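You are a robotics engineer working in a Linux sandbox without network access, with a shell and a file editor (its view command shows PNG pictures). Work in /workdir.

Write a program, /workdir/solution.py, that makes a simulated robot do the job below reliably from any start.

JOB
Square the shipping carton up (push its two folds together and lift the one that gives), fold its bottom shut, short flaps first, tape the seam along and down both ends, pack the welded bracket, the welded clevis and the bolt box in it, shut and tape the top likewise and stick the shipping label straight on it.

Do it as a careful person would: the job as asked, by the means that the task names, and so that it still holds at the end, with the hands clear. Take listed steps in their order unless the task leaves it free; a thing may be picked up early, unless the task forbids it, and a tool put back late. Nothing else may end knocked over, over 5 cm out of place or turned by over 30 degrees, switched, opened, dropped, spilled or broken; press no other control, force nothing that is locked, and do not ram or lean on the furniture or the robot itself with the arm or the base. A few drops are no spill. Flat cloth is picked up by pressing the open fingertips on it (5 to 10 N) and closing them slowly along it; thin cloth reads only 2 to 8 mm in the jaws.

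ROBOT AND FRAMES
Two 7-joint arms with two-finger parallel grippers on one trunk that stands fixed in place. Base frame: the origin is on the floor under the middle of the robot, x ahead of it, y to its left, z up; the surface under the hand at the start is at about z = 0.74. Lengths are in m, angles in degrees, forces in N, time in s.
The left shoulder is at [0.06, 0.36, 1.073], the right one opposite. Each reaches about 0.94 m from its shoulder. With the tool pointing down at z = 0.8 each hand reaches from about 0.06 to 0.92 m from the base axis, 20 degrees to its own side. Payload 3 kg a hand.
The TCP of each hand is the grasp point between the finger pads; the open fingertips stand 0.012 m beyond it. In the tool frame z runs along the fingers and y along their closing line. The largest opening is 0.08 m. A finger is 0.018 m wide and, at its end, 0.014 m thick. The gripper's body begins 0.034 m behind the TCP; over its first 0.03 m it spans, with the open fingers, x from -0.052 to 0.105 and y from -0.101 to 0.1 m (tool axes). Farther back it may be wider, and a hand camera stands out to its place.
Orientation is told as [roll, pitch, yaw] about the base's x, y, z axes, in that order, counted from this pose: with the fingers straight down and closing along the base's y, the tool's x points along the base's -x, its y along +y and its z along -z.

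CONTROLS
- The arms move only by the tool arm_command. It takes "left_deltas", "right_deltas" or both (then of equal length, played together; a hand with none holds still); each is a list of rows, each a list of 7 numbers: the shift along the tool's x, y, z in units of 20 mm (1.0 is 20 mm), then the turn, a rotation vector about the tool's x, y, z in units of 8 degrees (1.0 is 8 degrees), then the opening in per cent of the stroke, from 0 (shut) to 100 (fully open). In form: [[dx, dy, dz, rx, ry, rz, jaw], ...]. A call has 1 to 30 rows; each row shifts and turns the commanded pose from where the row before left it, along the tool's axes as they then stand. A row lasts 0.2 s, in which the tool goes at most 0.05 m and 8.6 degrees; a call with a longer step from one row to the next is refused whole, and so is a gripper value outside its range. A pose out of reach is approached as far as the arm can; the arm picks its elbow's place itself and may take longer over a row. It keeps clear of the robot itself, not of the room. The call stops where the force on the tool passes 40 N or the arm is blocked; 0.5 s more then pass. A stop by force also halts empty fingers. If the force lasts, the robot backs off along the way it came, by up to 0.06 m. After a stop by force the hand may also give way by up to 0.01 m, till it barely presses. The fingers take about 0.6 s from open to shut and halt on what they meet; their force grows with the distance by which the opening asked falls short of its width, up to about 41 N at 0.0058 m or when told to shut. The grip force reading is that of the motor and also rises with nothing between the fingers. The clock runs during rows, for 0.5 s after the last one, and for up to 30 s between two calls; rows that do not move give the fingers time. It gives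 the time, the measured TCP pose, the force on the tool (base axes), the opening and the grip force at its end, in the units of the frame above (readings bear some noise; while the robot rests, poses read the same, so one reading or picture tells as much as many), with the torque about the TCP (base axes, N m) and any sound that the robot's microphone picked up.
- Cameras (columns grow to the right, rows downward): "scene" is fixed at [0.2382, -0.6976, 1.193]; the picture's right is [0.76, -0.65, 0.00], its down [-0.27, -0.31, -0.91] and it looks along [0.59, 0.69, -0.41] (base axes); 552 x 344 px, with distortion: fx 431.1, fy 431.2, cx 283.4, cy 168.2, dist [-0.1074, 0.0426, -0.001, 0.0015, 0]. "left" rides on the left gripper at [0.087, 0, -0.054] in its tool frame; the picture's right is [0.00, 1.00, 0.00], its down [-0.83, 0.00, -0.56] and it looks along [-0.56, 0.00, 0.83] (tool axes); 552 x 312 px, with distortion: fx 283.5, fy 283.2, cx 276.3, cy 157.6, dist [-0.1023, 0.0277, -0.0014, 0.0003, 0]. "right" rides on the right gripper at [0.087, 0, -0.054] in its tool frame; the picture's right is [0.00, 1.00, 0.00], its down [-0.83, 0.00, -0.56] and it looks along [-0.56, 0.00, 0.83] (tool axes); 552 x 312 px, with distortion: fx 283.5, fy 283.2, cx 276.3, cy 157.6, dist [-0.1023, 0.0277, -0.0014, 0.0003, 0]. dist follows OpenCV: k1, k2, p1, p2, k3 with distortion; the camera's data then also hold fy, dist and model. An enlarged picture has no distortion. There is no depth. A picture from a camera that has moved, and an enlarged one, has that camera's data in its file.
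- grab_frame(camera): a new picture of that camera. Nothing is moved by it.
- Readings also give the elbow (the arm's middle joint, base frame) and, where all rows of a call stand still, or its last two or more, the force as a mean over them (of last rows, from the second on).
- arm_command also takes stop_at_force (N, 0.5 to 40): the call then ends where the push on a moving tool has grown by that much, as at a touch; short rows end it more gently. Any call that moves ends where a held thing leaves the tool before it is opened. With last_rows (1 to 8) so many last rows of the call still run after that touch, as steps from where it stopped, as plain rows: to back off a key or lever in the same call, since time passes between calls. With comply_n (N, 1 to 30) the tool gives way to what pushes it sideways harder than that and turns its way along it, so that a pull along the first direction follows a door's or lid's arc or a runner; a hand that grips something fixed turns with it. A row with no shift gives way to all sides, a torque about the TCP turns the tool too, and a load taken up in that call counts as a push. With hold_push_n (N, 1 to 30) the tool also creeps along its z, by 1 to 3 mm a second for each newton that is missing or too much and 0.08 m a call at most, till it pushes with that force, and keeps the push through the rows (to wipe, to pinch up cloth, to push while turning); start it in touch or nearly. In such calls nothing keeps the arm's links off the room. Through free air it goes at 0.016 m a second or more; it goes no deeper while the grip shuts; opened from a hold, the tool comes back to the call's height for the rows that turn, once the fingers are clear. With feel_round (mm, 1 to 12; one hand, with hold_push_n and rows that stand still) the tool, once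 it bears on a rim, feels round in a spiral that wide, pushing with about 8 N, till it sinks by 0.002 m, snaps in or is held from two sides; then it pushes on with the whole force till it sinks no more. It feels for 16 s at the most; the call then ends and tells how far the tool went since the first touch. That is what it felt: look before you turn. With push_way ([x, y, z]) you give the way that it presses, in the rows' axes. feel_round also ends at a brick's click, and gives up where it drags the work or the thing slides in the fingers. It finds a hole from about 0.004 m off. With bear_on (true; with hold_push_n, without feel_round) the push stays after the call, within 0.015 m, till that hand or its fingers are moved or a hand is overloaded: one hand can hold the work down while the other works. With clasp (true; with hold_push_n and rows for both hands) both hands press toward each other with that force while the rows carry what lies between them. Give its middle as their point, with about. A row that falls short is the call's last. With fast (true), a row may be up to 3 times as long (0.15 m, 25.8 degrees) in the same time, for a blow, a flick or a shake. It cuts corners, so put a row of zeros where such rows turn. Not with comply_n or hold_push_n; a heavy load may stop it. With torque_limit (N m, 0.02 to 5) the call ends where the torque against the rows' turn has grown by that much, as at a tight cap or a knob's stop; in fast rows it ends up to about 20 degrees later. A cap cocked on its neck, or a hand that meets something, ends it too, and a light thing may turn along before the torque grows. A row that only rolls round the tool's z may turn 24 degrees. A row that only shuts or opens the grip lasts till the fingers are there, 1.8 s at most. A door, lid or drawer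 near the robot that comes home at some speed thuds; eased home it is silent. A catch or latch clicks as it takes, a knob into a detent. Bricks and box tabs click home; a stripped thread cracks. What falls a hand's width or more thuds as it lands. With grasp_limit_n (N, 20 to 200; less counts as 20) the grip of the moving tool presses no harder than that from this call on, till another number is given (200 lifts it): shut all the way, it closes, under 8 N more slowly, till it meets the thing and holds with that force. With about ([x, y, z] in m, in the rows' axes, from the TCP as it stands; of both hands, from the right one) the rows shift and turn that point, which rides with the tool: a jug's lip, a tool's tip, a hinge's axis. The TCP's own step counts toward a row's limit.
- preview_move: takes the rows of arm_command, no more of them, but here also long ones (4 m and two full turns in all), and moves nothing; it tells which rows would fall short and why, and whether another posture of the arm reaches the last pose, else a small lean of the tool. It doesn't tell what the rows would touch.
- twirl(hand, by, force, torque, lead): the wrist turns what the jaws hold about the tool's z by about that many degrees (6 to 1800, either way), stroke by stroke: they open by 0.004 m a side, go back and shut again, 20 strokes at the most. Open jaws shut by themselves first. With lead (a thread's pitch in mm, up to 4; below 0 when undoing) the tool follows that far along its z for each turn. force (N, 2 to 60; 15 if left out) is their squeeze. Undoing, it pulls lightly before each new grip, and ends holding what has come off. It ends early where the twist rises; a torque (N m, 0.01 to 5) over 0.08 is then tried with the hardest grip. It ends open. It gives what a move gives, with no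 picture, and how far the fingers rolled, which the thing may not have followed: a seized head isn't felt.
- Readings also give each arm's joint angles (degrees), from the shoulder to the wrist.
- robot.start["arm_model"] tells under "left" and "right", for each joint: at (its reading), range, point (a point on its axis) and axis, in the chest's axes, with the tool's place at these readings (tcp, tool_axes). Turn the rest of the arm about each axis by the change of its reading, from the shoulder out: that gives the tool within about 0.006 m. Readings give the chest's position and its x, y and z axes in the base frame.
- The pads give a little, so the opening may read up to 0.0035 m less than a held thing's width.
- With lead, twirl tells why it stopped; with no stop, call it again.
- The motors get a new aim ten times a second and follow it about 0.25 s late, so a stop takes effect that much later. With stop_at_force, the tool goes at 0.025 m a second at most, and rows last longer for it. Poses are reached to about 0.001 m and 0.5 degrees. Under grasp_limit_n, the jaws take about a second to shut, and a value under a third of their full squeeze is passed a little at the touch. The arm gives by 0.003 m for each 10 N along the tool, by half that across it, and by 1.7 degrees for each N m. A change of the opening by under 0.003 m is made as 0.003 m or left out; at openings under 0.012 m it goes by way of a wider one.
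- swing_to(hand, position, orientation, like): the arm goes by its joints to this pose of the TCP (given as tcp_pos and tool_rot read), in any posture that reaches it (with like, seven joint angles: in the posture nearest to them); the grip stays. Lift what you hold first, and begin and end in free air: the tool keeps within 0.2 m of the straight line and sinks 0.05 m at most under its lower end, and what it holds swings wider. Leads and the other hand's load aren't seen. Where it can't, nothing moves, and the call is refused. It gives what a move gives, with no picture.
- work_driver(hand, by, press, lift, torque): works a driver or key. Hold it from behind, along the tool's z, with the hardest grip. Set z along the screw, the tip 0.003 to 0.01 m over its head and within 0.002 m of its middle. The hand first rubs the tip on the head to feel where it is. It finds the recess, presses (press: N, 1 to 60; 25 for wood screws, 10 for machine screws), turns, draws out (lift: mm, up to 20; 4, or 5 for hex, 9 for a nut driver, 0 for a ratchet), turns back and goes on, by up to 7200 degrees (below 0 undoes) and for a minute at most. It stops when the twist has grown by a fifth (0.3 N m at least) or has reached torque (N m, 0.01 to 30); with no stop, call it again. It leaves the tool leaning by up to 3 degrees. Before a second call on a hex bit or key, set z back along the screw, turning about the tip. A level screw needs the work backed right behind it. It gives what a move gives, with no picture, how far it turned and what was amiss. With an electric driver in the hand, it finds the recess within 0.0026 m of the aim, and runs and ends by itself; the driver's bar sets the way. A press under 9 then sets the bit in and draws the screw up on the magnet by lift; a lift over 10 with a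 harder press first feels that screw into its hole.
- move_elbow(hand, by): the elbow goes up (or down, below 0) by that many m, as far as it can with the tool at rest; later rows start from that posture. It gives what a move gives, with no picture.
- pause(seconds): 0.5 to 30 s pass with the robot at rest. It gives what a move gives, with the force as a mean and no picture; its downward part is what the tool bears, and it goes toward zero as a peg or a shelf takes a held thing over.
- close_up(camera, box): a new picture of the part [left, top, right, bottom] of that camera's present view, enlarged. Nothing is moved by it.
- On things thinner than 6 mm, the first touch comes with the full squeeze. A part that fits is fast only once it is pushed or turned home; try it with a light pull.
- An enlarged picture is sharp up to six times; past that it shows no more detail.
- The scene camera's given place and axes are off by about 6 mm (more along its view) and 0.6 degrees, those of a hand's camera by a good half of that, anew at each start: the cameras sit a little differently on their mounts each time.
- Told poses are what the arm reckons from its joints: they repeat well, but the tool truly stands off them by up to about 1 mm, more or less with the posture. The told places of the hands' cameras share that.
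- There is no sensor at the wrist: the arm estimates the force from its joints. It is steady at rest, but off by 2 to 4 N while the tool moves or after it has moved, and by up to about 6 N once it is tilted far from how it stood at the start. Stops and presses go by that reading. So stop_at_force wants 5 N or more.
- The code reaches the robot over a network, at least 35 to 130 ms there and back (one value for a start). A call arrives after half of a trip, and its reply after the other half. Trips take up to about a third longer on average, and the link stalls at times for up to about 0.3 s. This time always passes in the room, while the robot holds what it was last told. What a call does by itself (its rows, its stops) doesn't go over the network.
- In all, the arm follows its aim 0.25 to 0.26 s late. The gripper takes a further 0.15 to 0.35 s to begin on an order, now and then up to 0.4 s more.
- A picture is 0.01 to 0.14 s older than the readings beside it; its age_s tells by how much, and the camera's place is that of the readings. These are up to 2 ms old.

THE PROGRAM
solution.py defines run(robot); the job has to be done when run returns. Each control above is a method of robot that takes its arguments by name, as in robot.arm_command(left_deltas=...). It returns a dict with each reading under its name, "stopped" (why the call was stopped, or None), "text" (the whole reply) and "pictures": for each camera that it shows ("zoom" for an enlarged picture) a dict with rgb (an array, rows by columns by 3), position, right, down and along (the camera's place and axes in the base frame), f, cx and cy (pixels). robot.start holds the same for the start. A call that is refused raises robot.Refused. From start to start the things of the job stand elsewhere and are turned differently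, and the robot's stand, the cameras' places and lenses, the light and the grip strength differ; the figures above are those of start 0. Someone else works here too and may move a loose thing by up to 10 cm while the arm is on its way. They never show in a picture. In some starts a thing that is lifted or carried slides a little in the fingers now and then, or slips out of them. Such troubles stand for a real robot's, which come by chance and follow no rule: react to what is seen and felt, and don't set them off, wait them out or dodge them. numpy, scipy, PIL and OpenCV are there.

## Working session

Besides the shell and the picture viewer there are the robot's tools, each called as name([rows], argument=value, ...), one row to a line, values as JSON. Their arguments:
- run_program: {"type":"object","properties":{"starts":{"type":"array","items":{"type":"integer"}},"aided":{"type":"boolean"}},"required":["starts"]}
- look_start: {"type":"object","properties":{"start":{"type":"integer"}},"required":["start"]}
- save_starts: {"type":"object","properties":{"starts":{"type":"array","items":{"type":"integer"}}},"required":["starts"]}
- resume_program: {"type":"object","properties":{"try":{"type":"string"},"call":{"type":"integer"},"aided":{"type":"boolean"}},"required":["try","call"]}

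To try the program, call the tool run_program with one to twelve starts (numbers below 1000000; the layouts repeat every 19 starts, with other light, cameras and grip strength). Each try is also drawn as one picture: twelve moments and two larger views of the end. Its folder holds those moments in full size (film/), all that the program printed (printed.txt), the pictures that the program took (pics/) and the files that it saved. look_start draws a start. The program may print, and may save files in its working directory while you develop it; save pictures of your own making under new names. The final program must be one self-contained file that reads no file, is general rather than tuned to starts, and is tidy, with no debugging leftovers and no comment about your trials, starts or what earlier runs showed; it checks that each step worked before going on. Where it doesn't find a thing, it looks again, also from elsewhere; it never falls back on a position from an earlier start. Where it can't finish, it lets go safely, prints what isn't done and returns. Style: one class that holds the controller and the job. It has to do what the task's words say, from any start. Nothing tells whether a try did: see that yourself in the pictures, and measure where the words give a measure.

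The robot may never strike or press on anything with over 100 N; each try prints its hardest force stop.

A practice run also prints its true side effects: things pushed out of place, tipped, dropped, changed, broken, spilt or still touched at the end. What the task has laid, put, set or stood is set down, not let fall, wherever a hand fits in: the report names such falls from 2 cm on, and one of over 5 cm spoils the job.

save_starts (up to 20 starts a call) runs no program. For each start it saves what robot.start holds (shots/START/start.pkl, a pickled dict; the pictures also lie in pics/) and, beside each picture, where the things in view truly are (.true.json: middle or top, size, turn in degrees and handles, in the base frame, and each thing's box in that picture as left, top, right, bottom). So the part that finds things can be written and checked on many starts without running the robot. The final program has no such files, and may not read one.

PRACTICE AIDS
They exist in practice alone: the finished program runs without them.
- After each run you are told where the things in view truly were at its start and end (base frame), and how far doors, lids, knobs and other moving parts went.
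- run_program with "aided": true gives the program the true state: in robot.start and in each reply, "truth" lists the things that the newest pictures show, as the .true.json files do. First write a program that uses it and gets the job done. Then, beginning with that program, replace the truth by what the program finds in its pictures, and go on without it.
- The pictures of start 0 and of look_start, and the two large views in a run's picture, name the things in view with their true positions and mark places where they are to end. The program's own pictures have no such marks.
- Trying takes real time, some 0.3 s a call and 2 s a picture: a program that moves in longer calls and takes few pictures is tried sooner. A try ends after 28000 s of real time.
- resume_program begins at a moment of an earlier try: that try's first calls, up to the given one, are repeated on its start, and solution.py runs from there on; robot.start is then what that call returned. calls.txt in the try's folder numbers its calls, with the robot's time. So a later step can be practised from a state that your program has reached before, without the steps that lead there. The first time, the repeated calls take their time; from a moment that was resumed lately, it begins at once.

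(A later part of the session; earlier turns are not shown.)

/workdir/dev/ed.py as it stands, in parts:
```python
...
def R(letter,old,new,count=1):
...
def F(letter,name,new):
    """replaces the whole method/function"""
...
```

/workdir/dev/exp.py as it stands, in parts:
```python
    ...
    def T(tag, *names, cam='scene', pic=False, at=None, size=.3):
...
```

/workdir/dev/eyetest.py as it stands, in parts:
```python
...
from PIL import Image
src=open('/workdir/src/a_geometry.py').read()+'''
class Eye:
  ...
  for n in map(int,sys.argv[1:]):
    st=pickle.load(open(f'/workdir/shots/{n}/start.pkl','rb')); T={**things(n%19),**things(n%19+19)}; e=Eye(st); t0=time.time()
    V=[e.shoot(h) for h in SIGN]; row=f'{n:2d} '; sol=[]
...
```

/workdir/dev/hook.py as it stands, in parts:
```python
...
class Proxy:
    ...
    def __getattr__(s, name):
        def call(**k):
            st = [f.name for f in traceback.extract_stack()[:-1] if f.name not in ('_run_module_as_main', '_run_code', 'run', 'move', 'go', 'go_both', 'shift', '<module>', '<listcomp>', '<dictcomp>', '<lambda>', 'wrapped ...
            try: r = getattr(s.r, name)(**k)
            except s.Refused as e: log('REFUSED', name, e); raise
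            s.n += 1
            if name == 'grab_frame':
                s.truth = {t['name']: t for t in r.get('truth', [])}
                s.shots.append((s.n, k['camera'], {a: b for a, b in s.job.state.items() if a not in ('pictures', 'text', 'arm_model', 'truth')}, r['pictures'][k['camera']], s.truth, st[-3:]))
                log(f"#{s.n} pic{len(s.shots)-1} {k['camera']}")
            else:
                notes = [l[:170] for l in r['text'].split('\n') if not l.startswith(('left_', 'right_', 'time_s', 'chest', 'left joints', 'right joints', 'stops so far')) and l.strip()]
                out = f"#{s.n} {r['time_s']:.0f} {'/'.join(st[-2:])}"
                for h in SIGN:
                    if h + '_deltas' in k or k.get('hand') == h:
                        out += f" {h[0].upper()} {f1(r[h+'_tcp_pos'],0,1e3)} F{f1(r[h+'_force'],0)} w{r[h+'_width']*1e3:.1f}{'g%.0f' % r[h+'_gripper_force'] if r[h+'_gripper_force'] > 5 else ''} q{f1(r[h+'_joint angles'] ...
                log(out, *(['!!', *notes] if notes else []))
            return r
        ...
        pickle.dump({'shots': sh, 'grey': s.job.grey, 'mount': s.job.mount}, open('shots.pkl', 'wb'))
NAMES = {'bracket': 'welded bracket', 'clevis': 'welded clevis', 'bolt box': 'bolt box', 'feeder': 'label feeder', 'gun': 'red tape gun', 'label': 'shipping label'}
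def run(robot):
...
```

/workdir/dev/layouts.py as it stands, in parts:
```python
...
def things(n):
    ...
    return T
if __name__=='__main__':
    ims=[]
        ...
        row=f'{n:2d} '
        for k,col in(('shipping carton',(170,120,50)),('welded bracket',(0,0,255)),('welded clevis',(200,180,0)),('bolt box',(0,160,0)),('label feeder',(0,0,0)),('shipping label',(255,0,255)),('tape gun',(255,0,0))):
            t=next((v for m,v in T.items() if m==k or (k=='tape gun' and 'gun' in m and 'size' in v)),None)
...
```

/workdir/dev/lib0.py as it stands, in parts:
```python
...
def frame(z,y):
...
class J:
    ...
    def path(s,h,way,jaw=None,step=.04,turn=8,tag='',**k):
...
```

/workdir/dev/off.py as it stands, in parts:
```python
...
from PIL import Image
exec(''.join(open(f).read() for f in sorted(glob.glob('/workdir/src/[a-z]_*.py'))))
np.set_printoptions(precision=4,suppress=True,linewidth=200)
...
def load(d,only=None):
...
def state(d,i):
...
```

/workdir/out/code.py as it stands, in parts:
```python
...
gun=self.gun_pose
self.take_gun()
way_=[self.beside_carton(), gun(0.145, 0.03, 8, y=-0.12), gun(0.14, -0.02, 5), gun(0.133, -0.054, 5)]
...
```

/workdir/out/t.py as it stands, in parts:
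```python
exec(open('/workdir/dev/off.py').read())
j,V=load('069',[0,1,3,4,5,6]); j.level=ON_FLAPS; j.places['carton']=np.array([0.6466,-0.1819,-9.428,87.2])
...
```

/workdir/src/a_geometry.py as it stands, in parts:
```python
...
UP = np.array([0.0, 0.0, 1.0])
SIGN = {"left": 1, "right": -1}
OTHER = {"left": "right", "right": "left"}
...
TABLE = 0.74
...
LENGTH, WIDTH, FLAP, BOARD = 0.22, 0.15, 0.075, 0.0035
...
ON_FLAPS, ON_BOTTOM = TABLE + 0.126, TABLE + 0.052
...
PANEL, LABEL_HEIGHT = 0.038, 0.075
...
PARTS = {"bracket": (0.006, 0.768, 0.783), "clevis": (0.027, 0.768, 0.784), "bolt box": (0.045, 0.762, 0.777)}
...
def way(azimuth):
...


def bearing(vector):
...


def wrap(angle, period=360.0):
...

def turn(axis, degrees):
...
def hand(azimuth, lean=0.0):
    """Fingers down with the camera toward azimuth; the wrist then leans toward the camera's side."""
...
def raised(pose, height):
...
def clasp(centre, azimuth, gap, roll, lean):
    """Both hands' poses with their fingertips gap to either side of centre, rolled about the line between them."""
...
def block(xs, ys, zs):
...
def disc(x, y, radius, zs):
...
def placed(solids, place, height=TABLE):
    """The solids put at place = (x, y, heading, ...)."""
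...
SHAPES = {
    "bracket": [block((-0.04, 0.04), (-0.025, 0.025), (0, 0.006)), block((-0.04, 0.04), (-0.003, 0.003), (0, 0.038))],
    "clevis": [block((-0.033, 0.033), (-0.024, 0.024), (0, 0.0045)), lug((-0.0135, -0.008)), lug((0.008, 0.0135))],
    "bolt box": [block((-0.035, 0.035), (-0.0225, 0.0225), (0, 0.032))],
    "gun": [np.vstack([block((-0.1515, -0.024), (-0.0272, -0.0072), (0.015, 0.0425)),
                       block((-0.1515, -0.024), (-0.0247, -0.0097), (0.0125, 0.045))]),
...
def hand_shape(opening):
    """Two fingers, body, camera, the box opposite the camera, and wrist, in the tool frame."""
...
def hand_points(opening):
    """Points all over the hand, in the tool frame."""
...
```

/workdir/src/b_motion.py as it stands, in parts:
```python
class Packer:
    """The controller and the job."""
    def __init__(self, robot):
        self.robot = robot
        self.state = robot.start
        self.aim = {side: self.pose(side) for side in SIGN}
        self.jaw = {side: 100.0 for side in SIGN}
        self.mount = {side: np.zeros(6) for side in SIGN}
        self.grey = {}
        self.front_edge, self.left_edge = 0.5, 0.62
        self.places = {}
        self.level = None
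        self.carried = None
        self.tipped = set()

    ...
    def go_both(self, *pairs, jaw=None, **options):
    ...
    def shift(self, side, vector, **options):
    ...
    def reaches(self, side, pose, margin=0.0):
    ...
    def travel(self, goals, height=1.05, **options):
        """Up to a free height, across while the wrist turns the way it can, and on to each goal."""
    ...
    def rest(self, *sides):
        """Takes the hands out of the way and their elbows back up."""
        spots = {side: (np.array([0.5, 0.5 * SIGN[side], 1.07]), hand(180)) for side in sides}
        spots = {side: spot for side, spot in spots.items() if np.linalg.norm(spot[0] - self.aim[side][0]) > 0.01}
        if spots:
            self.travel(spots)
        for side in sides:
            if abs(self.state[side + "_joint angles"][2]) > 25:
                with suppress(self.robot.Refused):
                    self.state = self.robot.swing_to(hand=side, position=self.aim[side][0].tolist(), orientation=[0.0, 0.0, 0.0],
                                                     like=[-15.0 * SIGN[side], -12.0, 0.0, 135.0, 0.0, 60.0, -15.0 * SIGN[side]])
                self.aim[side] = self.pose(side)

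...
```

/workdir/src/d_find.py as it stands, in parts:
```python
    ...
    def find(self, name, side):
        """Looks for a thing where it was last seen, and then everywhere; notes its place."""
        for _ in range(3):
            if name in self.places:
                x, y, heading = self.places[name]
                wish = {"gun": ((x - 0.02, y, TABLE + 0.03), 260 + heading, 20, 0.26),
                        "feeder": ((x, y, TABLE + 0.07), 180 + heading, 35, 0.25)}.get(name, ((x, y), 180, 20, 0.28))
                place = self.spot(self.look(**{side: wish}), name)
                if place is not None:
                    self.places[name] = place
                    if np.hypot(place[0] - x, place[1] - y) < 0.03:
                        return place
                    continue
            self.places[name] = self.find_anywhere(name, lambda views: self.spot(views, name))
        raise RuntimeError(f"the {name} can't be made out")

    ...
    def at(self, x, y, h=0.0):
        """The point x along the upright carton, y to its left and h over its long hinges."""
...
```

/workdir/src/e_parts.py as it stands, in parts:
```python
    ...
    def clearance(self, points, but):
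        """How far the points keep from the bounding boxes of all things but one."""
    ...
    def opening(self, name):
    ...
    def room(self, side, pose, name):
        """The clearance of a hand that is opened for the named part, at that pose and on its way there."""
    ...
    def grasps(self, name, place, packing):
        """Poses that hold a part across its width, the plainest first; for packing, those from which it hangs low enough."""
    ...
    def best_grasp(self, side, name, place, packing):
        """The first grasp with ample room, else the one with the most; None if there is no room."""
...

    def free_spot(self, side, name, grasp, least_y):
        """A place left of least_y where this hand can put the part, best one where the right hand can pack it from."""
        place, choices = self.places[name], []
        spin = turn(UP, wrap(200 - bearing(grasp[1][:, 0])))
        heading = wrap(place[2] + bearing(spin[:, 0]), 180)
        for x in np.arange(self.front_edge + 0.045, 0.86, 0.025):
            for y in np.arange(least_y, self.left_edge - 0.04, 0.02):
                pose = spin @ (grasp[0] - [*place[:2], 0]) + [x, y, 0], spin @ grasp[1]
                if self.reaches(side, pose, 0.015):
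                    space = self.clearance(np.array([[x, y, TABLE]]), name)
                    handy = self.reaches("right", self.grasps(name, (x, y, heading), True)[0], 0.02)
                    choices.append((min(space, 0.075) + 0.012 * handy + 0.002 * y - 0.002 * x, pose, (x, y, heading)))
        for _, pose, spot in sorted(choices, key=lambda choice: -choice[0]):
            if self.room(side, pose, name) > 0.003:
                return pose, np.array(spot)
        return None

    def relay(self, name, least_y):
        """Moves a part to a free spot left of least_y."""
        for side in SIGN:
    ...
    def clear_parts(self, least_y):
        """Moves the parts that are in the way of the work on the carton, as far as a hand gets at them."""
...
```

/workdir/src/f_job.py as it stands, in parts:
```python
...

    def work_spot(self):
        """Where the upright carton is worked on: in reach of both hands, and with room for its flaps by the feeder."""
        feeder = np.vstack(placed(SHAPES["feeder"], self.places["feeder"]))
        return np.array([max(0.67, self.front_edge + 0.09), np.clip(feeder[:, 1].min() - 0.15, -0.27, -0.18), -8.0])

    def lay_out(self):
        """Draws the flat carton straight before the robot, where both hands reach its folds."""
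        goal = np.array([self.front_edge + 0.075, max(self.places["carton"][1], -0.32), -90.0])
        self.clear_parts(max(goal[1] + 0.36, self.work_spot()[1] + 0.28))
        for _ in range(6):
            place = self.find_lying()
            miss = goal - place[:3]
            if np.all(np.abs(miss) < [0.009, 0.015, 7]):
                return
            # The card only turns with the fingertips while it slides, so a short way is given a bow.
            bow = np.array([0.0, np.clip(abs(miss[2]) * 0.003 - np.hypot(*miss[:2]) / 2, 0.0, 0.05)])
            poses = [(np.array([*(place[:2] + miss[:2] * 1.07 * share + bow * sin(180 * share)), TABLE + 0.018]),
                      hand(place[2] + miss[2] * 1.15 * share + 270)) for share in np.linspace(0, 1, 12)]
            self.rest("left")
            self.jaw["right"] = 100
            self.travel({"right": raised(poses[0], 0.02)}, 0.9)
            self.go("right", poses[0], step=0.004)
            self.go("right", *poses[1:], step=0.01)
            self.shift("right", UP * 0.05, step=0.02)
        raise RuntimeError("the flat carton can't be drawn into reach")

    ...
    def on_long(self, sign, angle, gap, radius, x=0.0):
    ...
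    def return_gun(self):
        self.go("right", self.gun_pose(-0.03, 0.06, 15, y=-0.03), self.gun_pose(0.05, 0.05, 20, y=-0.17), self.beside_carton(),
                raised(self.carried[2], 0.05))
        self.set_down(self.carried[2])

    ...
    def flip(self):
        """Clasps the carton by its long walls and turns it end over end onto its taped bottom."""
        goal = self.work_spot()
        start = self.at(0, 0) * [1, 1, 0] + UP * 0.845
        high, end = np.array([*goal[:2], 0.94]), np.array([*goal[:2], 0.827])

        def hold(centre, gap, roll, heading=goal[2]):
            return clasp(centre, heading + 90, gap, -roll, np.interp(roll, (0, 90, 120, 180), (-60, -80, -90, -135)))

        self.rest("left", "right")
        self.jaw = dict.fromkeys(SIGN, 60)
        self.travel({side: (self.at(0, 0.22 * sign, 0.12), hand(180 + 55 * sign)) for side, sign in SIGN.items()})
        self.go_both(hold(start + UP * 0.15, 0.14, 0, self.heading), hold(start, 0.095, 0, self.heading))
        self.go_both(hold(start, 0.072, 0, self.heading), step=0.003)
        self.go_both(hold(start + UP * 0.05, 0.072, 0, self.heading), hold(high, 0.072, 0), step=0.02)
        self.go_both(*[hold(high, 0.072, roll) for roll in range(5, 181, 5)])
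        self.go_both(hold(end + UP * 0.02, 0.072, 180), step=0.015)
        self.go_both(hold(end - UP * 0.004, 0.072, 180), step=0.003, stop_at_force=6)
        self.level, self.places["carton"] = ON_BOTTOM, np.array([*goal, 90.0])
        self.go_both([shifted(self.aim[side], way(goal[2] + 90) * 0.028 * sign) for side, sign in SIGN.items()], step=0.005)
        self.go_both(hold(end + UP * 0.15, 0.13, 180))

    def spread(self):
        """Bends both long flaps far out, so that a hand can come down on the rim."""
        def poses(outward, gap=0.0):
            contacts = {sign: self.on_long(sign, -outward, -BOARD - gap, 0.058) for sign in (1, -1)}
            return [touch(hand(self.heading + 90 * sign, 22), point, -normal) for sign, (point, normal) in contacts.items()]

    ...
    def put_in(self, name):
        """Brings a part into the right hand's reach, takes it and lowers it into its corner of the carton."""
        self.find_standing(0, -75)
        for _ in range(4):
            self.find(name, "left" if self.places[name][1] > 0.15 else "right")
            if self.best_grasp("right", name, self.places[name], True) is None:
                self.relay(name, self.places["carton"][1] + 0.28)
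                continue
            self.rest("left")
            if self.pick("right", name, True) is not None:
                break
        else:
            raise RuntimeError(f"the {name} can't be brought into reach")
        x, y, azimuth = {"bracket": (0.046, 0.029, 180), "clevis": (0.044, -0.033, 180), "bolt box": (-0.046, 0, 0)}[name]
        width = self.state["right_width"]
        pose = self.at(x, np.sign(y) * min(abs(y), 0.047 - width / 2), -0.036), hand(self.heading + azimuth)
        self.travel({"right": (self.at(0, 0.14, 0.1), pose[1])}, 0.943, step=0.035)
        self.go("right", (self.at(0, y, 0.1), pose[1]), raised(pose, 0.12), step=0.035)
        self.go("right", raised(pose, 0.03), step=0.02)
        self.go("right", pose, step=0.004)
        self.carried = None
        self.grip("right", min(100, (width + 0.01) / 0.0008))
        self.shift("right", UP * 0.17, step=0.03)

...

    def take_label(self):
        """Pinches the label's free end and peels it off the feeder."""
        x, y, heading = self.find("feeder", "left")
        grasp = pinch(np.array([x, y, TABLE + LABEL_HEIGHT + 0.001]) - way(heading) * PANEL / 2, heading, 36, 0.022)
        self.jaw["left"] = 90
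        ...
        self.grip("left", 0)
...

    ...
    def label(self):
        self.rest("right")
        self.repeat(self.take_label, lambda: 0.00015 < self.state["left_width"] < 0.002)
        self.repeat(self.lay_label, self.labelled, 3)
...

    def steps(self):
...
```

```bash
cd /workdir/dev; python3 - <<'E'
from ed import *
R('a','''# Boxes round the carton: lying, on its flaps, and on its bottom with the long flaps spread.
CARTON_BOUNDS = {None: [block((-0.187, 0.187), (-0.127, 0.127), (0, 0.012))],
                 ON_FLAPS: [block((-0.116, 0.116), (-0.081, 0.081), (0, 0.254))],
                 ON_BOTTOM: [block((-0.116, 0.116), (-0.081, 0.081), (0, 0.18)), block((-0.11, 0.11), (-0.153, 0.153), (0, 0.125))]}
''','''# Boxes round the things, and round the carton: lying, on its flaps, and on its bottom with the long flaps spread.
BOUNDS = {**SHAPES, "feeder": [*SHAPES["feeder"], block((-1.5 * PANEL, 0), (-PANEL, PANEL), (0.07, LABEL_HEIGHT + 0.002))],
          "gun": [SHAPES["gun"][0], block((-0.024, 0.154), (-0.063, 0.063), (0, 0.058))]}
CARTON_BOUNDS = {None: [block((-0.187, 0.187), (-0.127, 0.127), (0, 0.012))],
                 ON_FLAPS: [block((-0.116, 0.116), (-0.081, 0.081), (0, 0.254))],
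                 ON_BOTTOM: [block((-0.116, 0.116), (-0.081, 0.081), (0, 0.18)), block((-0.11, 0.11), (-0.153, 0.153), (0, 0.125))]}
''')
R('a','''def hand_points(opening):
    """Points all over the hand, in the tool frame."""
    shares = np.linspace(0, 1, 9)[:, None, None, None]
    return np.vstack([(shares * solid[:, None] + (1 - shares) * solid).reshape(-1, 3) for solid in hand_shape(opening)[:5]])
''','''def hand_points(pose, opening):
    """Points all over the hand at this pose."""
    shares = np.linspace(0, 1, 9)[:, None, None, None]
    points = [(shares * solid[:, None] + (1 - shares) * solid).reshape(-1, 3) for solid in hand_shape(opening)[:5]]
    return np.vstack(points) @ pose[1].T + pose[0]
''')
R('e','for solid in SHAPES.get(name) or CARTON_BOUNDS[self.level]:','for solid in BOUNDS.get(name) or CARTON_BOUNDS[self.level]:')
R('e','points = hand_points(self.opening(name)) @ pose[1].T + pose[0]','points = hand_points(pose, self.opening(name))')
R('e','*(hand_points(0.04)[::5] @ pose[1].T for pose in (start, end))])','*(hand_points((0, pose[1]), 0.04)[::5] for pose in (start, end))])')
R('d','''        """Looks for a thing where it was last seen, and then everywhere; notes its place."""
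''','''        """Looks for a thing where it was last seen, and then everywhere; notes its place."""
        if name != "gun":
            self.rest(OTHER[side])
''')
R('b','''                self.shift(side, UP * max(0.0, 1.03 - self.aim[side][0][2]), step=0.03)
''','''                self.shift(side, UP * max(0.0, 1.03 - self.aim[side][0][2]), step=0.03)
        for side in (*SIGN, *SIGN):
            with suppress(RuntimeError):
                self.rest(side)
''')
F('f','stand_up','''
    def stand_up(self):
        """Clasps the lying tube by its ends and stands it on its top flaps, turned so that the left hand clears the feeder."""
        def hold(centre, gap, roll, azimuth):
            return clasp(centre, azimuth, gap, roll, 48)

        x, y, heading, _ = self.places["carton"]
        start = np.array([x, y, TABLE + 0.085])
        ahead = self.front_edge + 0.105
        end = np.array([ahead, max(self.work_spot()[1], 0.26 - np.sqrt(0.765 ** 2 - (ahead - 0.08) ** 2)), ON_FLAPS - 0.0005])
        high = [1, 1, 0] * end + UP * 0.915
        azimuth = next((azimuth for azimuth in (90, 95, 100)
                        if self.clearance(hand_points(hold(end, 0.134, 57, azimuth)[0], 0.056), "carton") > 0.015), 105)
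        self.jaw = dict.fromkeys(SIGN, 70)
        self.travel(dict(zip(SIGN, hold(start + UP * 0.06, 0.144, -33, heading + 180))), 0.98)
        self.go_both(hold(start, 0.129, -33, heading + 180))
        self.go_both(hold(start, 0.108, -33, heading + 180), step=0.003)
        self.go_both(hold(start + UP * 0.09, 0.108, -33, heading + 180), hold(high, 0.108, -33, azimuth), step=0.02)
        self.go_both(*[hold(high, 0.108, roll, azimuth) for roll in range(-27, 58, 6)])
        self.go_both(hold(end, 0.108, 57, azimuth), step=0.01)
        self.level, self.places["carton"] = ON_FLAPS, np.array([ahead - 0.007, end[1], azimuth - 180.0, 90.0])
        self.go_both(hold(end, 0.134, 57, azimuth), step=0.005)
        self.go_both(hold(end + UP * 0.15, 0.154, 0, azimuth))
''')
E
cat > dry.py <<'E'
"""dry run of all commanded poses with true places: least clearance of the hands to feeder, gun and parts per routine"""
import sys,glob,traceback,pickle; sys.path.insert(0,'/workdir/dev')
exec(''.join(open(f).read() for f in sorted(glob.glob('/workdir/src/[a-z]_*.py'))))
from layouts import things
NAMES = {'bracket': 'welded bracket', 'clevis': 'welded clevis', 'bolt box': 'bolt box'}
class Rob:
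    class Refused(Exception): pass
class Dry(Packer):
    def __init__(s,n):
        r=Rob(); r.start=pickle.load(open(f'/workdir/shots/{n}/start.pkl','rb')); super().__init__(r); s.state=dict(s.state,text='snap'); s.low={}
        t={**things(n+19),**things(n)}; c=t['shipping carton']; cc=np.array(c['centre'])+way(c['yaw'])*.075
        s.places={'carton':np.array([cc[0],cc[1],c['yaw'],2.]),'feeder':np.array([*t['shipping label']['centre'][:2],t['shipping label']['yaw']+90])}
        g=t.get('red tape gun'); s.places['gun']=np.array([*g['centre'][:2],g['yaw']]) if g else np.array([cc[0]+.014,cc[1]-.306,10])
        for k,v in NAMES.items(): s.places[k]=np.array([*t[v]['centre'][:2],t[v]['yaw']%180])
        s.front_edge=.578 if n==12 else .528; s.left_edge=max(.3,s.places['feeder'][1]+.39); s.inside=set(); s.relays=[]
        s.state['right_width']=.02
        for k in SIGN: s.state[k+'_joint angles']=[0]*7
    def pose(s,side): return s.aim[side] if hasattr(s,'aim') else Packer.pose(s,side)
    def move(s,routes,step=0,**o):
        st=[f.name for f in traceback.extract_stack()[:-1] if f.name not in('move','go','go_both','shift','<lambda>','<module>','grip','repeat','press','travel')][-1]
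        for side,poses in routes.items():
            for p in poses:
                a=s.aim[side]; rv=Rotation.from_matrix(a[1].T@p[1]).as_rotvec(); m=int(max(np.linalg.norm(p[0]-a[0])/.02,np.linalg.norm(rv)/.15))+1
                for t in np.linspace(0,1,m+1)[1:]:
                    q=(a[0]+(p[0]-a[0])*t,a[1]@Rotation.from_rotvec(rv*t).as_matrix())
                    if q[0][2]>.97: continue
                    P=hand_points(q,s.jaw[side]*.0008)[::2]; P=np.vstack([P,hand_shape(0)[5]@q[1].T+q[0]]); P=P[P[:,2]<.85]
                    if not len(P): continue
                    allp=s.places
                    for name in allp:
                        if name in('carton','label') or (s.carried and s.carried[1]==name) or (name==getattr(s,'aimed',None) and st in('pick','set_down','take_gun','take_label','put_in')): continue
                        s.places={name:allp[name]}; d=s.clearance(P,None); s.places=allp
                        k=(st,side[0],name); s.low[k]=min(s.low.get(k,1),d)
                s.aim[side]=p
        return False
    def press(s,*a): return 0
    def force(s,side): return np.array([0,-12.,12])
    def grip(s,side,jaw):
        s.jaw[side]=jaw; w=PARTS[s.aimed][0]-.001 if getattr(s,'aimed','') in PARTS else .022; s.state[side+'_width']=w if jaw==0 else jaw*.0008
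        if jaw==0: s.jaw[side]=w/.0008
        return w
    def shoot(s,side): return None
    def spot(s,v,name): s.aimed=name; return s.places[name]
    def pick(s,side,name,p): s.aimed=name; s.relays+=[f'{side[0]}:{name}']*(not p); return super().pick(side,name,p)
    def find_standing(s,*a,**k): return np.zeros(4)
    def find_lying(s): return s.places['carton']
    def lay_out(s):
        goal=np.array([s.front_edge+.075,max(s.places['carton'][1],-.32),-90.,2.]); s.clear_parts(max(goal[1]+.36,s.work_spot()[1]+.28)); s.places['carton']=goal
    def open_tube(s):
        try: super().open_tube()
        except RuntimeError: pass
        s.aim={k:raised(v,.2) for k,v in s.aim.items()}
        s.places['carton']=s.places['carton']+[0,.062,0,80]
    def taped(s): return True
    def packed(s,n): return True
    def labelled(s): s.places['label']=s.places['carton'][:3]; return True
    def take_label(s): super().take_label(); s.state['left_width']=.0003
    def let_go(s): print('   LET GO',traceback.format_exc()[-200:].replace('\n',' ')); s.carried=None
def one(n):
    j=Dry(n); out=''
    try:
        for _,st in j.steps()[1:]: st()
    except Exception: out+=traceback.format_exc()[-500:]
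    return f"{n} ws {j.work_spot()[:2].round(3)} {j.relays} "+' '.join(f'{k[0]}/{k[1]}/{k[2]}:{v*1e3:.0f}' for k,v in j.low.items() if v<.008)+out
if __name__=='__main__':
    from multiprocessing import Pool
    with Pool(4) as p:
        for l in p.imap(one,[int(a) for a in sys.argv[1:]] or range(19)): print(l)
E
nproc; time python3 dry.py
```

```text
2
   LET GO (most recent call last):   File "<string>", line 347, in repeat   File "<string>", line 1197, in <lambda>   File "<string>", line 1171, in put_in RuntimeError: the bracket can't be brought into reach 
   LET GO (most recent call last):   File "<string>", line 347, in repeat   File "<string>", line 1197, in <lambda>   File "<string>", line 1171, in put_in RuntimeError: the bracket can't be brought into reach 
   LET GO (most recent call last):   File "<string>", line 347, in repeat   File "<string>", line 1197, in <lambda>   File "<string>", line 1171, in put_in RuntimeError: the bracket can't be brought into reach 
   LET GO  (most recent call last):   File "<string>", line 347, in repeat   File "<string>", line 1197, in <lambda>   File "<string>", line 1171, in put_in RuntimeError: the clevis can't be brought into reach 
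   LET GO Traceback (most recent call last):   File "<string>", line 347, in repeat   File "<string>", line 799, in <lambda>   File "<string>", line 792, in relay RuntimeError: no hand can move the bracket 
   LET GO Traceback (most recent call last):   File "<string>", line 347, in repeat   File "<string>", line 799, in <lambda>   File "<string>", line 792, in relay RuntimeError: no hand can move the bracket 
   LET GO Traceback (most recent call last):   File "<string>", line 347, in repeat   File "<string>", line 799, in <lambda>   File "<string>", line 792, in relay RuntimeError: no hand can move the bracket 
   LET GO Traceback (most recent call last):   File "<string>", line 347, in repeat   File "<string>", line 799, in <lambda>   File "<string>", line 792, in relay RuntimeError: no hand can move the bracket 
   LET GO File "<string>", line 347, in repeat   File "<string>", line 1197, in <lambda>   File "<string>", line 1165, in put_in   File "<string>", line 792, in relay RuntimeError: no hand can move the bracket 
   LET GO (most recent call last):   File "<string>", line 347, in repeat   File "<string>", line 1197, in <lambda>   File "<string>", line 1171, in put_in RuntimeError: the bracket can't be brought into reach 
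   LET GO ile "<string>", line 347, in repeat   File "<string>", line 1197, in <lambda>   File "<string>", line 1165, in put_in   File "<string>", line 792, in relay RuntimeError: no hand can move the bolt box 
0 ws [ 0.67 -0.18] ['l:bracket', 'l:bolt box', 'l:bracket', 'l:clevis'] pick/l/feeder:5 stand_up/r/gun:2
1 ws [ 0.67 -0.18] ['l:bolt box', 'l:bracket', 'l:clevis'] stand_up/r/gun:6
2 ws [ 0.67  -0.269] ['l:bolt box'] 
3 ws [ 0.67 -0.18] ['l:bolt box', 'l:bracket', 'l:bracket', 'l:bracket', 'l:bracket', 'l:bracket', 'l:clevis'] 
4 ws [ 0.67 -0.18] ['l:bolt box', 'l:bracket', 'l:clevis', 'l:bolt box'] open_tube/l/feeder:-1 stand_up/l/feeder:-2 flip/l/feeder:-13 spread/l/feeder:-6 crease_each_short/l/feeder:6
5 ws [ 0.67 -0.27] ['l:bolt box', 'l:bracket', 'l:clevis'] 
6 ws [ 0.67  -0.253] ['l:clevis', 'l:bracket', 'l:bolt box'] 
7 ws [ 0.67  -0.198] ['l:bolt box', 'l:bracket', 'l:clevis'] stand_up/l/feeder:5 flip/l/feeder:-3 spread/l/feeder:-3 crease_each_short/l/feeder:-2
8 ws [ 0.67 -0.18] ['l:bolt box', 'l:clevis', 'l:bracket', 'l:clevis'] stand_up/r/gun:6
9 ws [ 0.67  -0.219] ['l:bracket', 'l:bracket', 'l:bracket', 'l:bracket', 'l:bracket', 'l:bolt box'] 
10 ws [ 0.67 -0.18] ['l:bracket', 'l:bracket', 'l:bracket', 'l:bracket', 'l:bracket'] open_tube/l/clevis:-2
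11 ws [ 0.67 -0.18] ['l:bracket', 'l:clevis'] 
12 ws [ 0.67  -0.219] ['l:bolt box', 'l:bracket', 'l:clevis'] 
13 ws [ 0.67 -0.18] ['l:bracket', 'l:bracket', 'l:bracket', 'l:bracket', 'l:bracket', 'l:clevis', 'l:clevis', 'l:clevis', 'l:clevis'] flip/l/feeder:-2 spread/l/feeder:-3
14 ws [ 0.67 -0.18] ['l:bolt box', 'l:bracket', 'l:clevis'] 
15 ws [ 0.67  -0.191] ['l:bracket', 'l:clevis', 'l:bolt box'] open_tube/l/clevis:-1
16 ws [ 0.67  -0.219] ['l:bolt box', 'l:bracket', 'l:clevis'] 
17 ws [ 0.67  -0.252] ['l:clevis', 'l:bolt box', 'l:bracket'] 
18 ws [ 0.67  -0.269] ['l:bolt box', 'l:bracket'] pick/l/clevis:2
real	0m38.126s
user	1m13.019s
sys	0m0.806s
```

```bash
cd /workdir; for f in runs/*/log.txt; do n=$(echo $f | sed 's/.*start\([0-9]*\).*/\1/'); l=$(grep -m1 "^==== step 1" $f | grep -o "'carton.*" | sed "s/'bracket.*}//"); [ -n "$l" ] && echo "$((n%19)) $l"; done | sort -n -u -k1,1
```

```text
0 'carton': [0.73, -0.15, -89.908, 1.996], 'gun': [0.744, -0.456, 10.713], 'feeder': [0.82, 0.14, 0.139],  0.534 0.4959999999999999
5 'carton': [0.734, -0.395, -72.907, 1.987], 'gun': [0.749, -0.703, 32.886], 'feeder': [0.852, -0.086, -16.601],  0.528 0.2999999999999997
6 'carton': [0.661, -0.285, -101.003, 2.011], 'gun': [0.742, -0.568, 30.306], 'feeder': [0.831, -0.02, -19.139],  0.528 0.34399999999999975
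7 'carton': [0.71, -0.272, -79.076, 2.01], 'gun': [0.756, -0.524, 14.711], 'feeder': [0.765, 0.01, 0.343],  0.526 0.3979999999999998
9 'carton': [0.73, -0.3, -89.981, 2.006], 'gun': [0.743, -0.604, 10.23], 'feeder': [0.819, -0.01, 0.444],  0.526 0.34599999999999975
10 'carton': [0.753, -0.237, -101.003, 2.01], 'gun': [0.744, -0.554, 10.269], 'feeder': [0.82, 0.04, 0.41],  0.528 0.4099999999999998
12 'carton': [0.779, -0.3, -90.095, 1.987], 'gun': [0.793, -0.605, 9.891], 'feeder': [0.87, -0.01, 0.084],  0.5740000000000001 0.35199999999999976
14 'carton': [0.729, -0.25, -89.981, 1.989], 'gun': [0.743, -0.555, 10.132], 'feeder': [0.82, 0.04, -0.085],  0.528 0.3959999999999998
17 'carton': [0.714, -0.288, -54.099, 1.993], 'gun': [0.739, -0.644, 26.15], 'feeder': [0.872, -0.042, 3.161],  0.534 0.34599999999999975
```

```bash
cd /workdir/dev; python3 - <<'E'
from ed import *
F('f','work_spot','''
    def work_spot(self):
        """Where the upright carton is worked on: in reach of both hands, and midway between the feeder and the gun."""
        return np.array([max(0.67, self.front_edge + 0.09), np.clip(self.midway, -0.27, -0.18), -8.0])
''')
R('f','''        goal = np.array([self.front_edge + 0.075, max(self.places["carton"][1], -0.32), -90.0])
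        self.clear_parts(max(goal[1] + 0.36, self.work_spot()[1] + 0.28))
''','''        goal = self.flat_spot()
        self.clear_parts(goal[1] + 0.385)
''')
R('f','''    def lay_out(self):''','''    def flat_spot(self):
        return np.array([self.front_edge + 0.075, max(self.midway - 0.005, -0.32), -90.0])

    def lay_out(self):''')
R('b','''        self.places = {}
''','''        self.places = {}
        self.midway = 0.0
''') if False else None
R('a','''        self.front_edge, self.left_edge = 0.5, 0.62
''','''        self.front_edge, self.left_edge, self.midway = 0.5, 0.62, 0.0
''') if 'self.front_edge, self.left_edge = 0.5' in open('/workdir/src/a_geometry.py').read() else R('b','''        self.front_edge, self.left_edge = 0.5, 0.62
''','''        self.front_edge, self.left_edge, self.midway = 0.5, 0.62, 0.0
''')
R('d','''            else:
                self.places[name] = place
''','''            else:
                self.places[name] = place
        self.midway = (self.places["gun"][1] + self.places["feeder"][1]) / 2
''')
F('e','free_spot','''
    def free_spot(self, side, name, grasp, least_y):
        """A roomy place left of least_y where this hand can put the part, best one that the right hand can pack it from."""
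        place, choices = self.places[name], []
        spin = turn(UP, wrap(200 - bearing(grasp[1][:, 0])))
        heading = wrap(place[2] + bearing(spin[:, 0]), 180)
        for x in np.arange(self.front_edge + 0.045, 0.86, 0.025):
            for y in np.arange(least_y, self.left_edge - 0.04, 0.02):
                pose = spin @ (grasp[0] - [*place[:2], 0]) + [x, y, 0], spin @ grasp[1]
                if self.reaches(side, pose, 0.015):
                    space = self.clearance(np.array([[x, y, TABLE]]), name)
                    handy = any(self.reaches("right", each, 0.015) for each in self.grasps(name, (x, y, heading), True))
                    bonus = handy * (0.05 if self.level == ON_BOTTOM else 0.012)
                    choices.append((min(space, 0.075) + bonus + 0.002 * y - 0.002 * x, pose, (x, y, heading)))
        for _, pose, spot in sorted(choices, key=lambda choice: -choice[0]):
            if self.room(side, pose, name) > 0.003 and (self.level != ON_BOTTOM or self.best_grasp("right", name, spot, True)):
                return pose, np.array(spot)
        return None
''')
R('f','self.relay(name, self.places["carton"][1] + 0.28)','self.relay(name, self.places["carton"][1] + 0.24)')
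s=open('dry.py').read()
s=s.replace("        for k,v in NAMES.items()","""        K={0:[0.744,-0.456,10.7],5:[0.749,-0.703,32.9],6:[0.742,-0.568,30.3],7:[0.756,-0.524,14.7],9:[.743,-.604,10],10:[.744,-.554,10],14:[.744,-.555,10]}
        if n in K: s.places['gun']=np.array(K[n])
        s.midway=(s.places['gun'][1]+s.places['feeder'][1])/2; s.n=n
        for k,v in NAMES.items()""")
s=s.replace("goal=np.array([s.front_edge+.075,max(s.places['carton'][1],-.32),-90.,2.]); s.clear_parts(max(goal[1]+.36,s.work_spot()[1]+.28))","goal=np.array([*s.flat_spot(),2.]); s.clear_parts(goal[1]+.385)")
s=s.replace("print('   LET GO',traceback.format_exc()[-200:].replace('\\n',' '))","s.relays.append(str(sys.exc_info()[1]))")
s=s.replace("s.left_edge=max(.3,s.places['feeder'][1]+.39)","s.left_edge=s.places['feeder'][1]+.356").replace('Pool(4)','Pool(2)')
open('dry.py','w').write(s)
E
python3 dry.py | sed "s/'//g"
```

```text
0 ws [ 0.67 -0.18] [l:bracket, l:bolt box, l:bracket, l:clevis] pick/l/feeder:5 stand_up/r/gun:2
1 ws [ 0.67 -0.18] [l:bolt box, l:bracket, l:clevis] stand_up/r/gun:6
2 ws [ 0.67 -0.27] [no hand can move the bracket, no hand can move the bracket, no hand can move the bracket, no hand can move the bracket, l:bolt box, no hand can move the bracket] 
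3 ws [ 0.67  -0.258] [l:bolt box, l:bracket, l:bracket, l:clevis] 
4 ws [ 0.67  -0.244] [l:bolt box, l:bracket, l:clevis, l:bolt box] open_tube/l/feeder:-0 spread/l/feeder:6
5 ws [ 0.67 -0.27] [l:bolt box, l:bracket, l:clevis] 
6 ws [ 0.67 -0.27] [l:clevis, l:bracket, l:bolt box] open_tube/r/gun:-4 stand_up/r/gun:6
7 ws [ 0.67  -0.256] [l:bolt box, l:bracket, l:clevis] open_tube/r/gun:3 stand_up/r/gun:6 flip/l/feeder:-2 spread/l/feeder:-3
8 ws [ 0.67 -0.18] [l:bolt box, l:clevis, l:bracket, l:clevis] stand_up/r/gun:6
9 ws [ 0.67 -0.27] [l:bracket, l:bracket, l:bolt box] 
10 ws [ 0.67  -0.257] [l:bracket, l:bracket, no hand can move the bolt box] open_tube/l/clevis:2 stand_up/r/gun:8
11 ws [ 0.67  -0.263] [l:bracket, l:clevis] 
12 ws [ 0.67 -0.27] [l:bolt box, l:bracket, l:clevis] 
13 ws [ 0.67  -0.259] [l:bracket, l:bracket, l:clevis] 
14 ws [ 0.67  -0.258] [l:bolt box, l:bracket, l:clevis] 
15 ws [ 0.67 -0.27] [l:bracket, l:clevis, l:bolt box] open_tube/l/clevis:8
16 ws [ 0.67 -0.27] [l:bolt box, l:bracket, l:clevis] 
17 ws [ 0.67 -0.27] [l:clevis, l:bolt box, l:bracket] 
18 ws [ 0.67 -0.27] [l:bolt box, l:bracket, l:bracket] pick/l/clevis:2
```

```bash
cd /workdir/dev; python3 - <<'E'
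from ed import *
R('d','''        self.midway = (self.places["gun"][1] + self.places["feeder"][1]) / 2
''','''        gun, feeder = (np.vstack(placed(BOUNDS[name], self.places[name]))[:, 1] for name in ("gun", "feeder"))
        self.midway = (gun.max() + feeder.min()) / 2
''')
R('a','''"gun": [SHAPES["gun"][0], block((-0.024, 0.154), (-0.063, 0.063), (0, 0.058))]}''','''"gun": [SHAPES["gun"][0], disc(0.0365, 0.0095, 0.05, (0, 0.058)), block((0.08, 0.154), (-0.063, -0.01), (0, 0.058))]}''')
R('f','contacts = {sign: self.on_long(sign, -outward, -BOARD - gap, 0.058) for sign in (1, -1)}','contacts = {sign: self.on_long(sign, -outward, -BOARD - gap, 0.058, -0.022) for sign in (1, -1)}')
R('f','''        start = self.at(0, 0) * [1, 1, 0] + UP * 0.845
        high, end = np.array([*goal[:2], 0.94]), np.array([*goal[:2], 0.827])
''','''        start = self.at(0.02, 0) * [1, 1, 0] + UP * 0.845
        high, end = (np.array([*goal[:2], height]) - way(goal[2]) * 0.02 for height in (0.945, 0.827))
''')
s=open('dry.py').read()
s=s.replace("s.midway=(s.places['gun'][1]+s.places['feeder'][1])/2","g,f=(np.vstack(placed(BOUNDS[k],s.places[k]))[:,1] for k in('gun','feeder')); s.midway=(g.max()+f.min())/2")
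open('dry.py','w').write(s)
E
python3 - <<'E'
from dry import *
for n,name in((2,'bracket'),(10,'bolt box')):
    j=Dry(n); print(n,j.places,j.left_edge)
    if n==10: j.level=ON_BOTTOM; j.places['carton']=np.array([*j.work_spot(),90]); del j.places['bracket'],j.places['clevis']
    for side in SIGN:
        r=[round(j.room(side,p,name)*1e3) for p in j.grasps(name,j.places[name],False)]; print(side,max(r),r[:48])
        g=j.best_grasp(side,name,j.places[name],False)
        if g: print(g[0],bearing(g[1][:,0]),j.free_spot(side,name,g,j.flat_spot()[1]+.385 if n==2 else -.02))
E
```

```text
2 {'carton': array([   0.76468933,   -0.36562204, -101.        ,    2.        ]), 'feeder': array([ 0.82, -0.06,  0.  ]), 'gun': array([ 0.744, -0.656, 10.   ]), 'bracket': array([ 7.26e-01, -6.20e-02,  7.90e+01]), 'clevis': array([6.06e-01, 7.60e-02, 1.42e+02]), 'bolt box': array([ 0.615, -0.074, 27.   ])} 0.296
left -9 [-1000, -1000, -1000, -1000, -1000, -19, -1000, -11, -1000, -1000, -1000, -1000, -1000, -28, -1000, -25, -1000, -1000, -1000, -1000, -1000, -19, -1000, -11, -1000, -1000, -1000, -1000, -1000, -25, -1000, -24, -1000, -1000, -1000, -1000, -1000, -19, -1000, -11, -1000, -1000, -1000, -1000, -1000, -28, -1000, -25]
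right -1 [-9, -1000, -1, -1000, -15, -1000, -9, -1000, -19, -1000, -11, -1000, -16, -1000, -14, -1000, -9, -1000, -1, -1000, -10, -1000, -3, -1000, -19, -1000, -11, -1000, -7, -1000, -6, -1000, -9, -1000, -1, -1000, -19, -1000, -11, -1000, -1000, -1000, -1000, -1000, -25, -1000, -22, -1000]
10 {'carton': array([   0.75268933,   -0.23862204, -101.        ,    2.        ]), 'feeder': array([0.82, 0.04, 0.  ]), 'gun': array([ 0.744, -0.554, 10.   ]), 'bracket': array([6.72e-01, 5.40e-02, 1.48e+02]), 'clevis': array([ 0.577,  0.12 , 69.   ]), 'bolt box': array([ 0.811,  0.175, 39.   ])} 0.39599999999999996
left 0 [-15, -15, 0, 0, -23, -1000, -17, -1000, -1000, -23, -1000, -17, -27, -1000, -26, -1000, -15, -1000, 0, -1000, -25, -1000, -17, -1000, -1000, -12, -1000, -10, -34, -1000, -31, -1000, -1000, -15, -1000, 0, -12, -1000, -10, -1000, -1000, -25, -1000, -17, -20, -1000, -16, -1000]
right -1000 [-1000, -1000, -1000, -1000, -1000, -1000, -1000, -1000, -1000, -1000, -1000, -1000, -1000, -1000, -1000, -1000, -1000, -1000, -1000, -1000, -1000, -1000, -1000, -1000, -1000, -1000, -1000, -1000, -1000, -1000, -1000, -1000, -1000, -1000, -1000, -1000, -1000, -1000, -1000, -1000, -1000, -1000, -1000, -1000, -1000, -1000, -1000, -1000]
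```

```bash
cd /workdir/dev; python3 - <<'E'
from ed import *
F('e','grasps','''
    def grasps(self, name, place, packing):
        """Poses that hold a part across its width, the plainest first; for packing, those from which it hangs low enough."""
        _, deep, shallow = PARTS[name]
        if name in self.tipped:
            ways = [(0, 0.772, 0, askew, 0) for askew in (0, 15, -15, 90)]
        elif not packing:
            slide = 0.006 if name == "clevis" else 0.02
            ways = [(lean, height, aside, askew, cant) for askew, cant in ((0, 0), (12, 0), (-12, 0), (0, 9), (0, -9))
                    for aside in (0, slide, -slide) for lean in (0, 20, -20, 35)
                    for height in (deep, shallow - (abs(lean) + abs(cant)) / 3000)]
        else:
            ways = [(30, 0.778, 0.025, 0, 0), (-30, 0.778, -0.025, 0, 0)] if name == "bolt box" else [(0, shallow, 0, 0, 0)]
        return [(np.array([*place[:2], height]) + way(azimuth) * aside, turn(way(azimuth), cant) @ hand(azimuth + askew, lean))
                for lean, height, aside, askew, cant in ways for azimuth in 180 + wrap(place[2], 180) + np.array([0, 180])]
''')
R('f','self.relay(name, self.places["carton"][1] + 0.24)','self.relay(name, self.places["carton"][1] + 0.28)')
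E
python3 dry.py | sed "s/'//g"
```

```text
0 ws [ 0.67 -0.18] [l:bracket, l:bolt box, l:bracket, l:clevis] stand_up/r/gun:3
1 ws [ 0.67 -0.18] [l:bolt box, l:bracket, l:clevis] stand_up/r/gun:6
2 ws [ 0.67 -0.27] [l:bracket, l:bolt box] pick/l/feeder:3
3 ws [ 0.67  -0.255] [l:bolt box, l:bracket, l:bracket, l:clevis] 
4 ws [ 0.67  -0.257] [l:bolt box, l:bracket, l:clevis, l:bolt box] open_tube/l/feeder:6 open_tube/r/gun:6
5 ws [ 0.67 -0.27] [l:bolt box, l:bracket, l:clevis] 
6 ws [ 0.67 -0.27] [l:clevis, l:bracket, l:bolt box] open_tube/r/gun:4
7 ws [ 0.67  -0.252] [l:bolt box, l:bracket, l:clevis] open_tube/r/gun:2 stand_up/l/feeder:7 stand_up/r/gun:8
8 ws [ 0.67 -0.18] [l:bolt box, l:clevis, l:bracket, l:clevis] open_tube/r/gun:6 stand_up/r/gun:6
9 ws [ 0.67 -0.27] [l:bracket, l:bracket, l:bolt box] 
10 ws [ 0.67  -0.254] [l:bracket, l:bracket, l:bolt box] open_tube/l/clevis:-1
11 ws [ 0.67  -0.262] [l:bracket, l:clevis] 
12 ws [ 0.67 -0.27] [l:bolt box, l:bracket, l:clevis] 
13 ws [ 0.67  -0.258] [l:bracket, l:bracket, l:clevis] 
14 ws [ 0.67  -0.254] [l:bolt box, l:bracket, l:clevis] 
15 ws [ 0.67 -0.27] [l:bracket, l:clevis, l:bolt box] open_tube/l/clevis:8
16 ws [ 0.67 -0.27] [l:bolt box, l:bracket, l:clevis] 
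17 ws [ 0.67 -0.27] [l:clevis, l:bolt box, l:bracket] 
18 ws [ 0.67 -0.27] [l:bolt box, l:bracket, l:bracket] pick/l/feeder:8 pick/l/clevis:6
```

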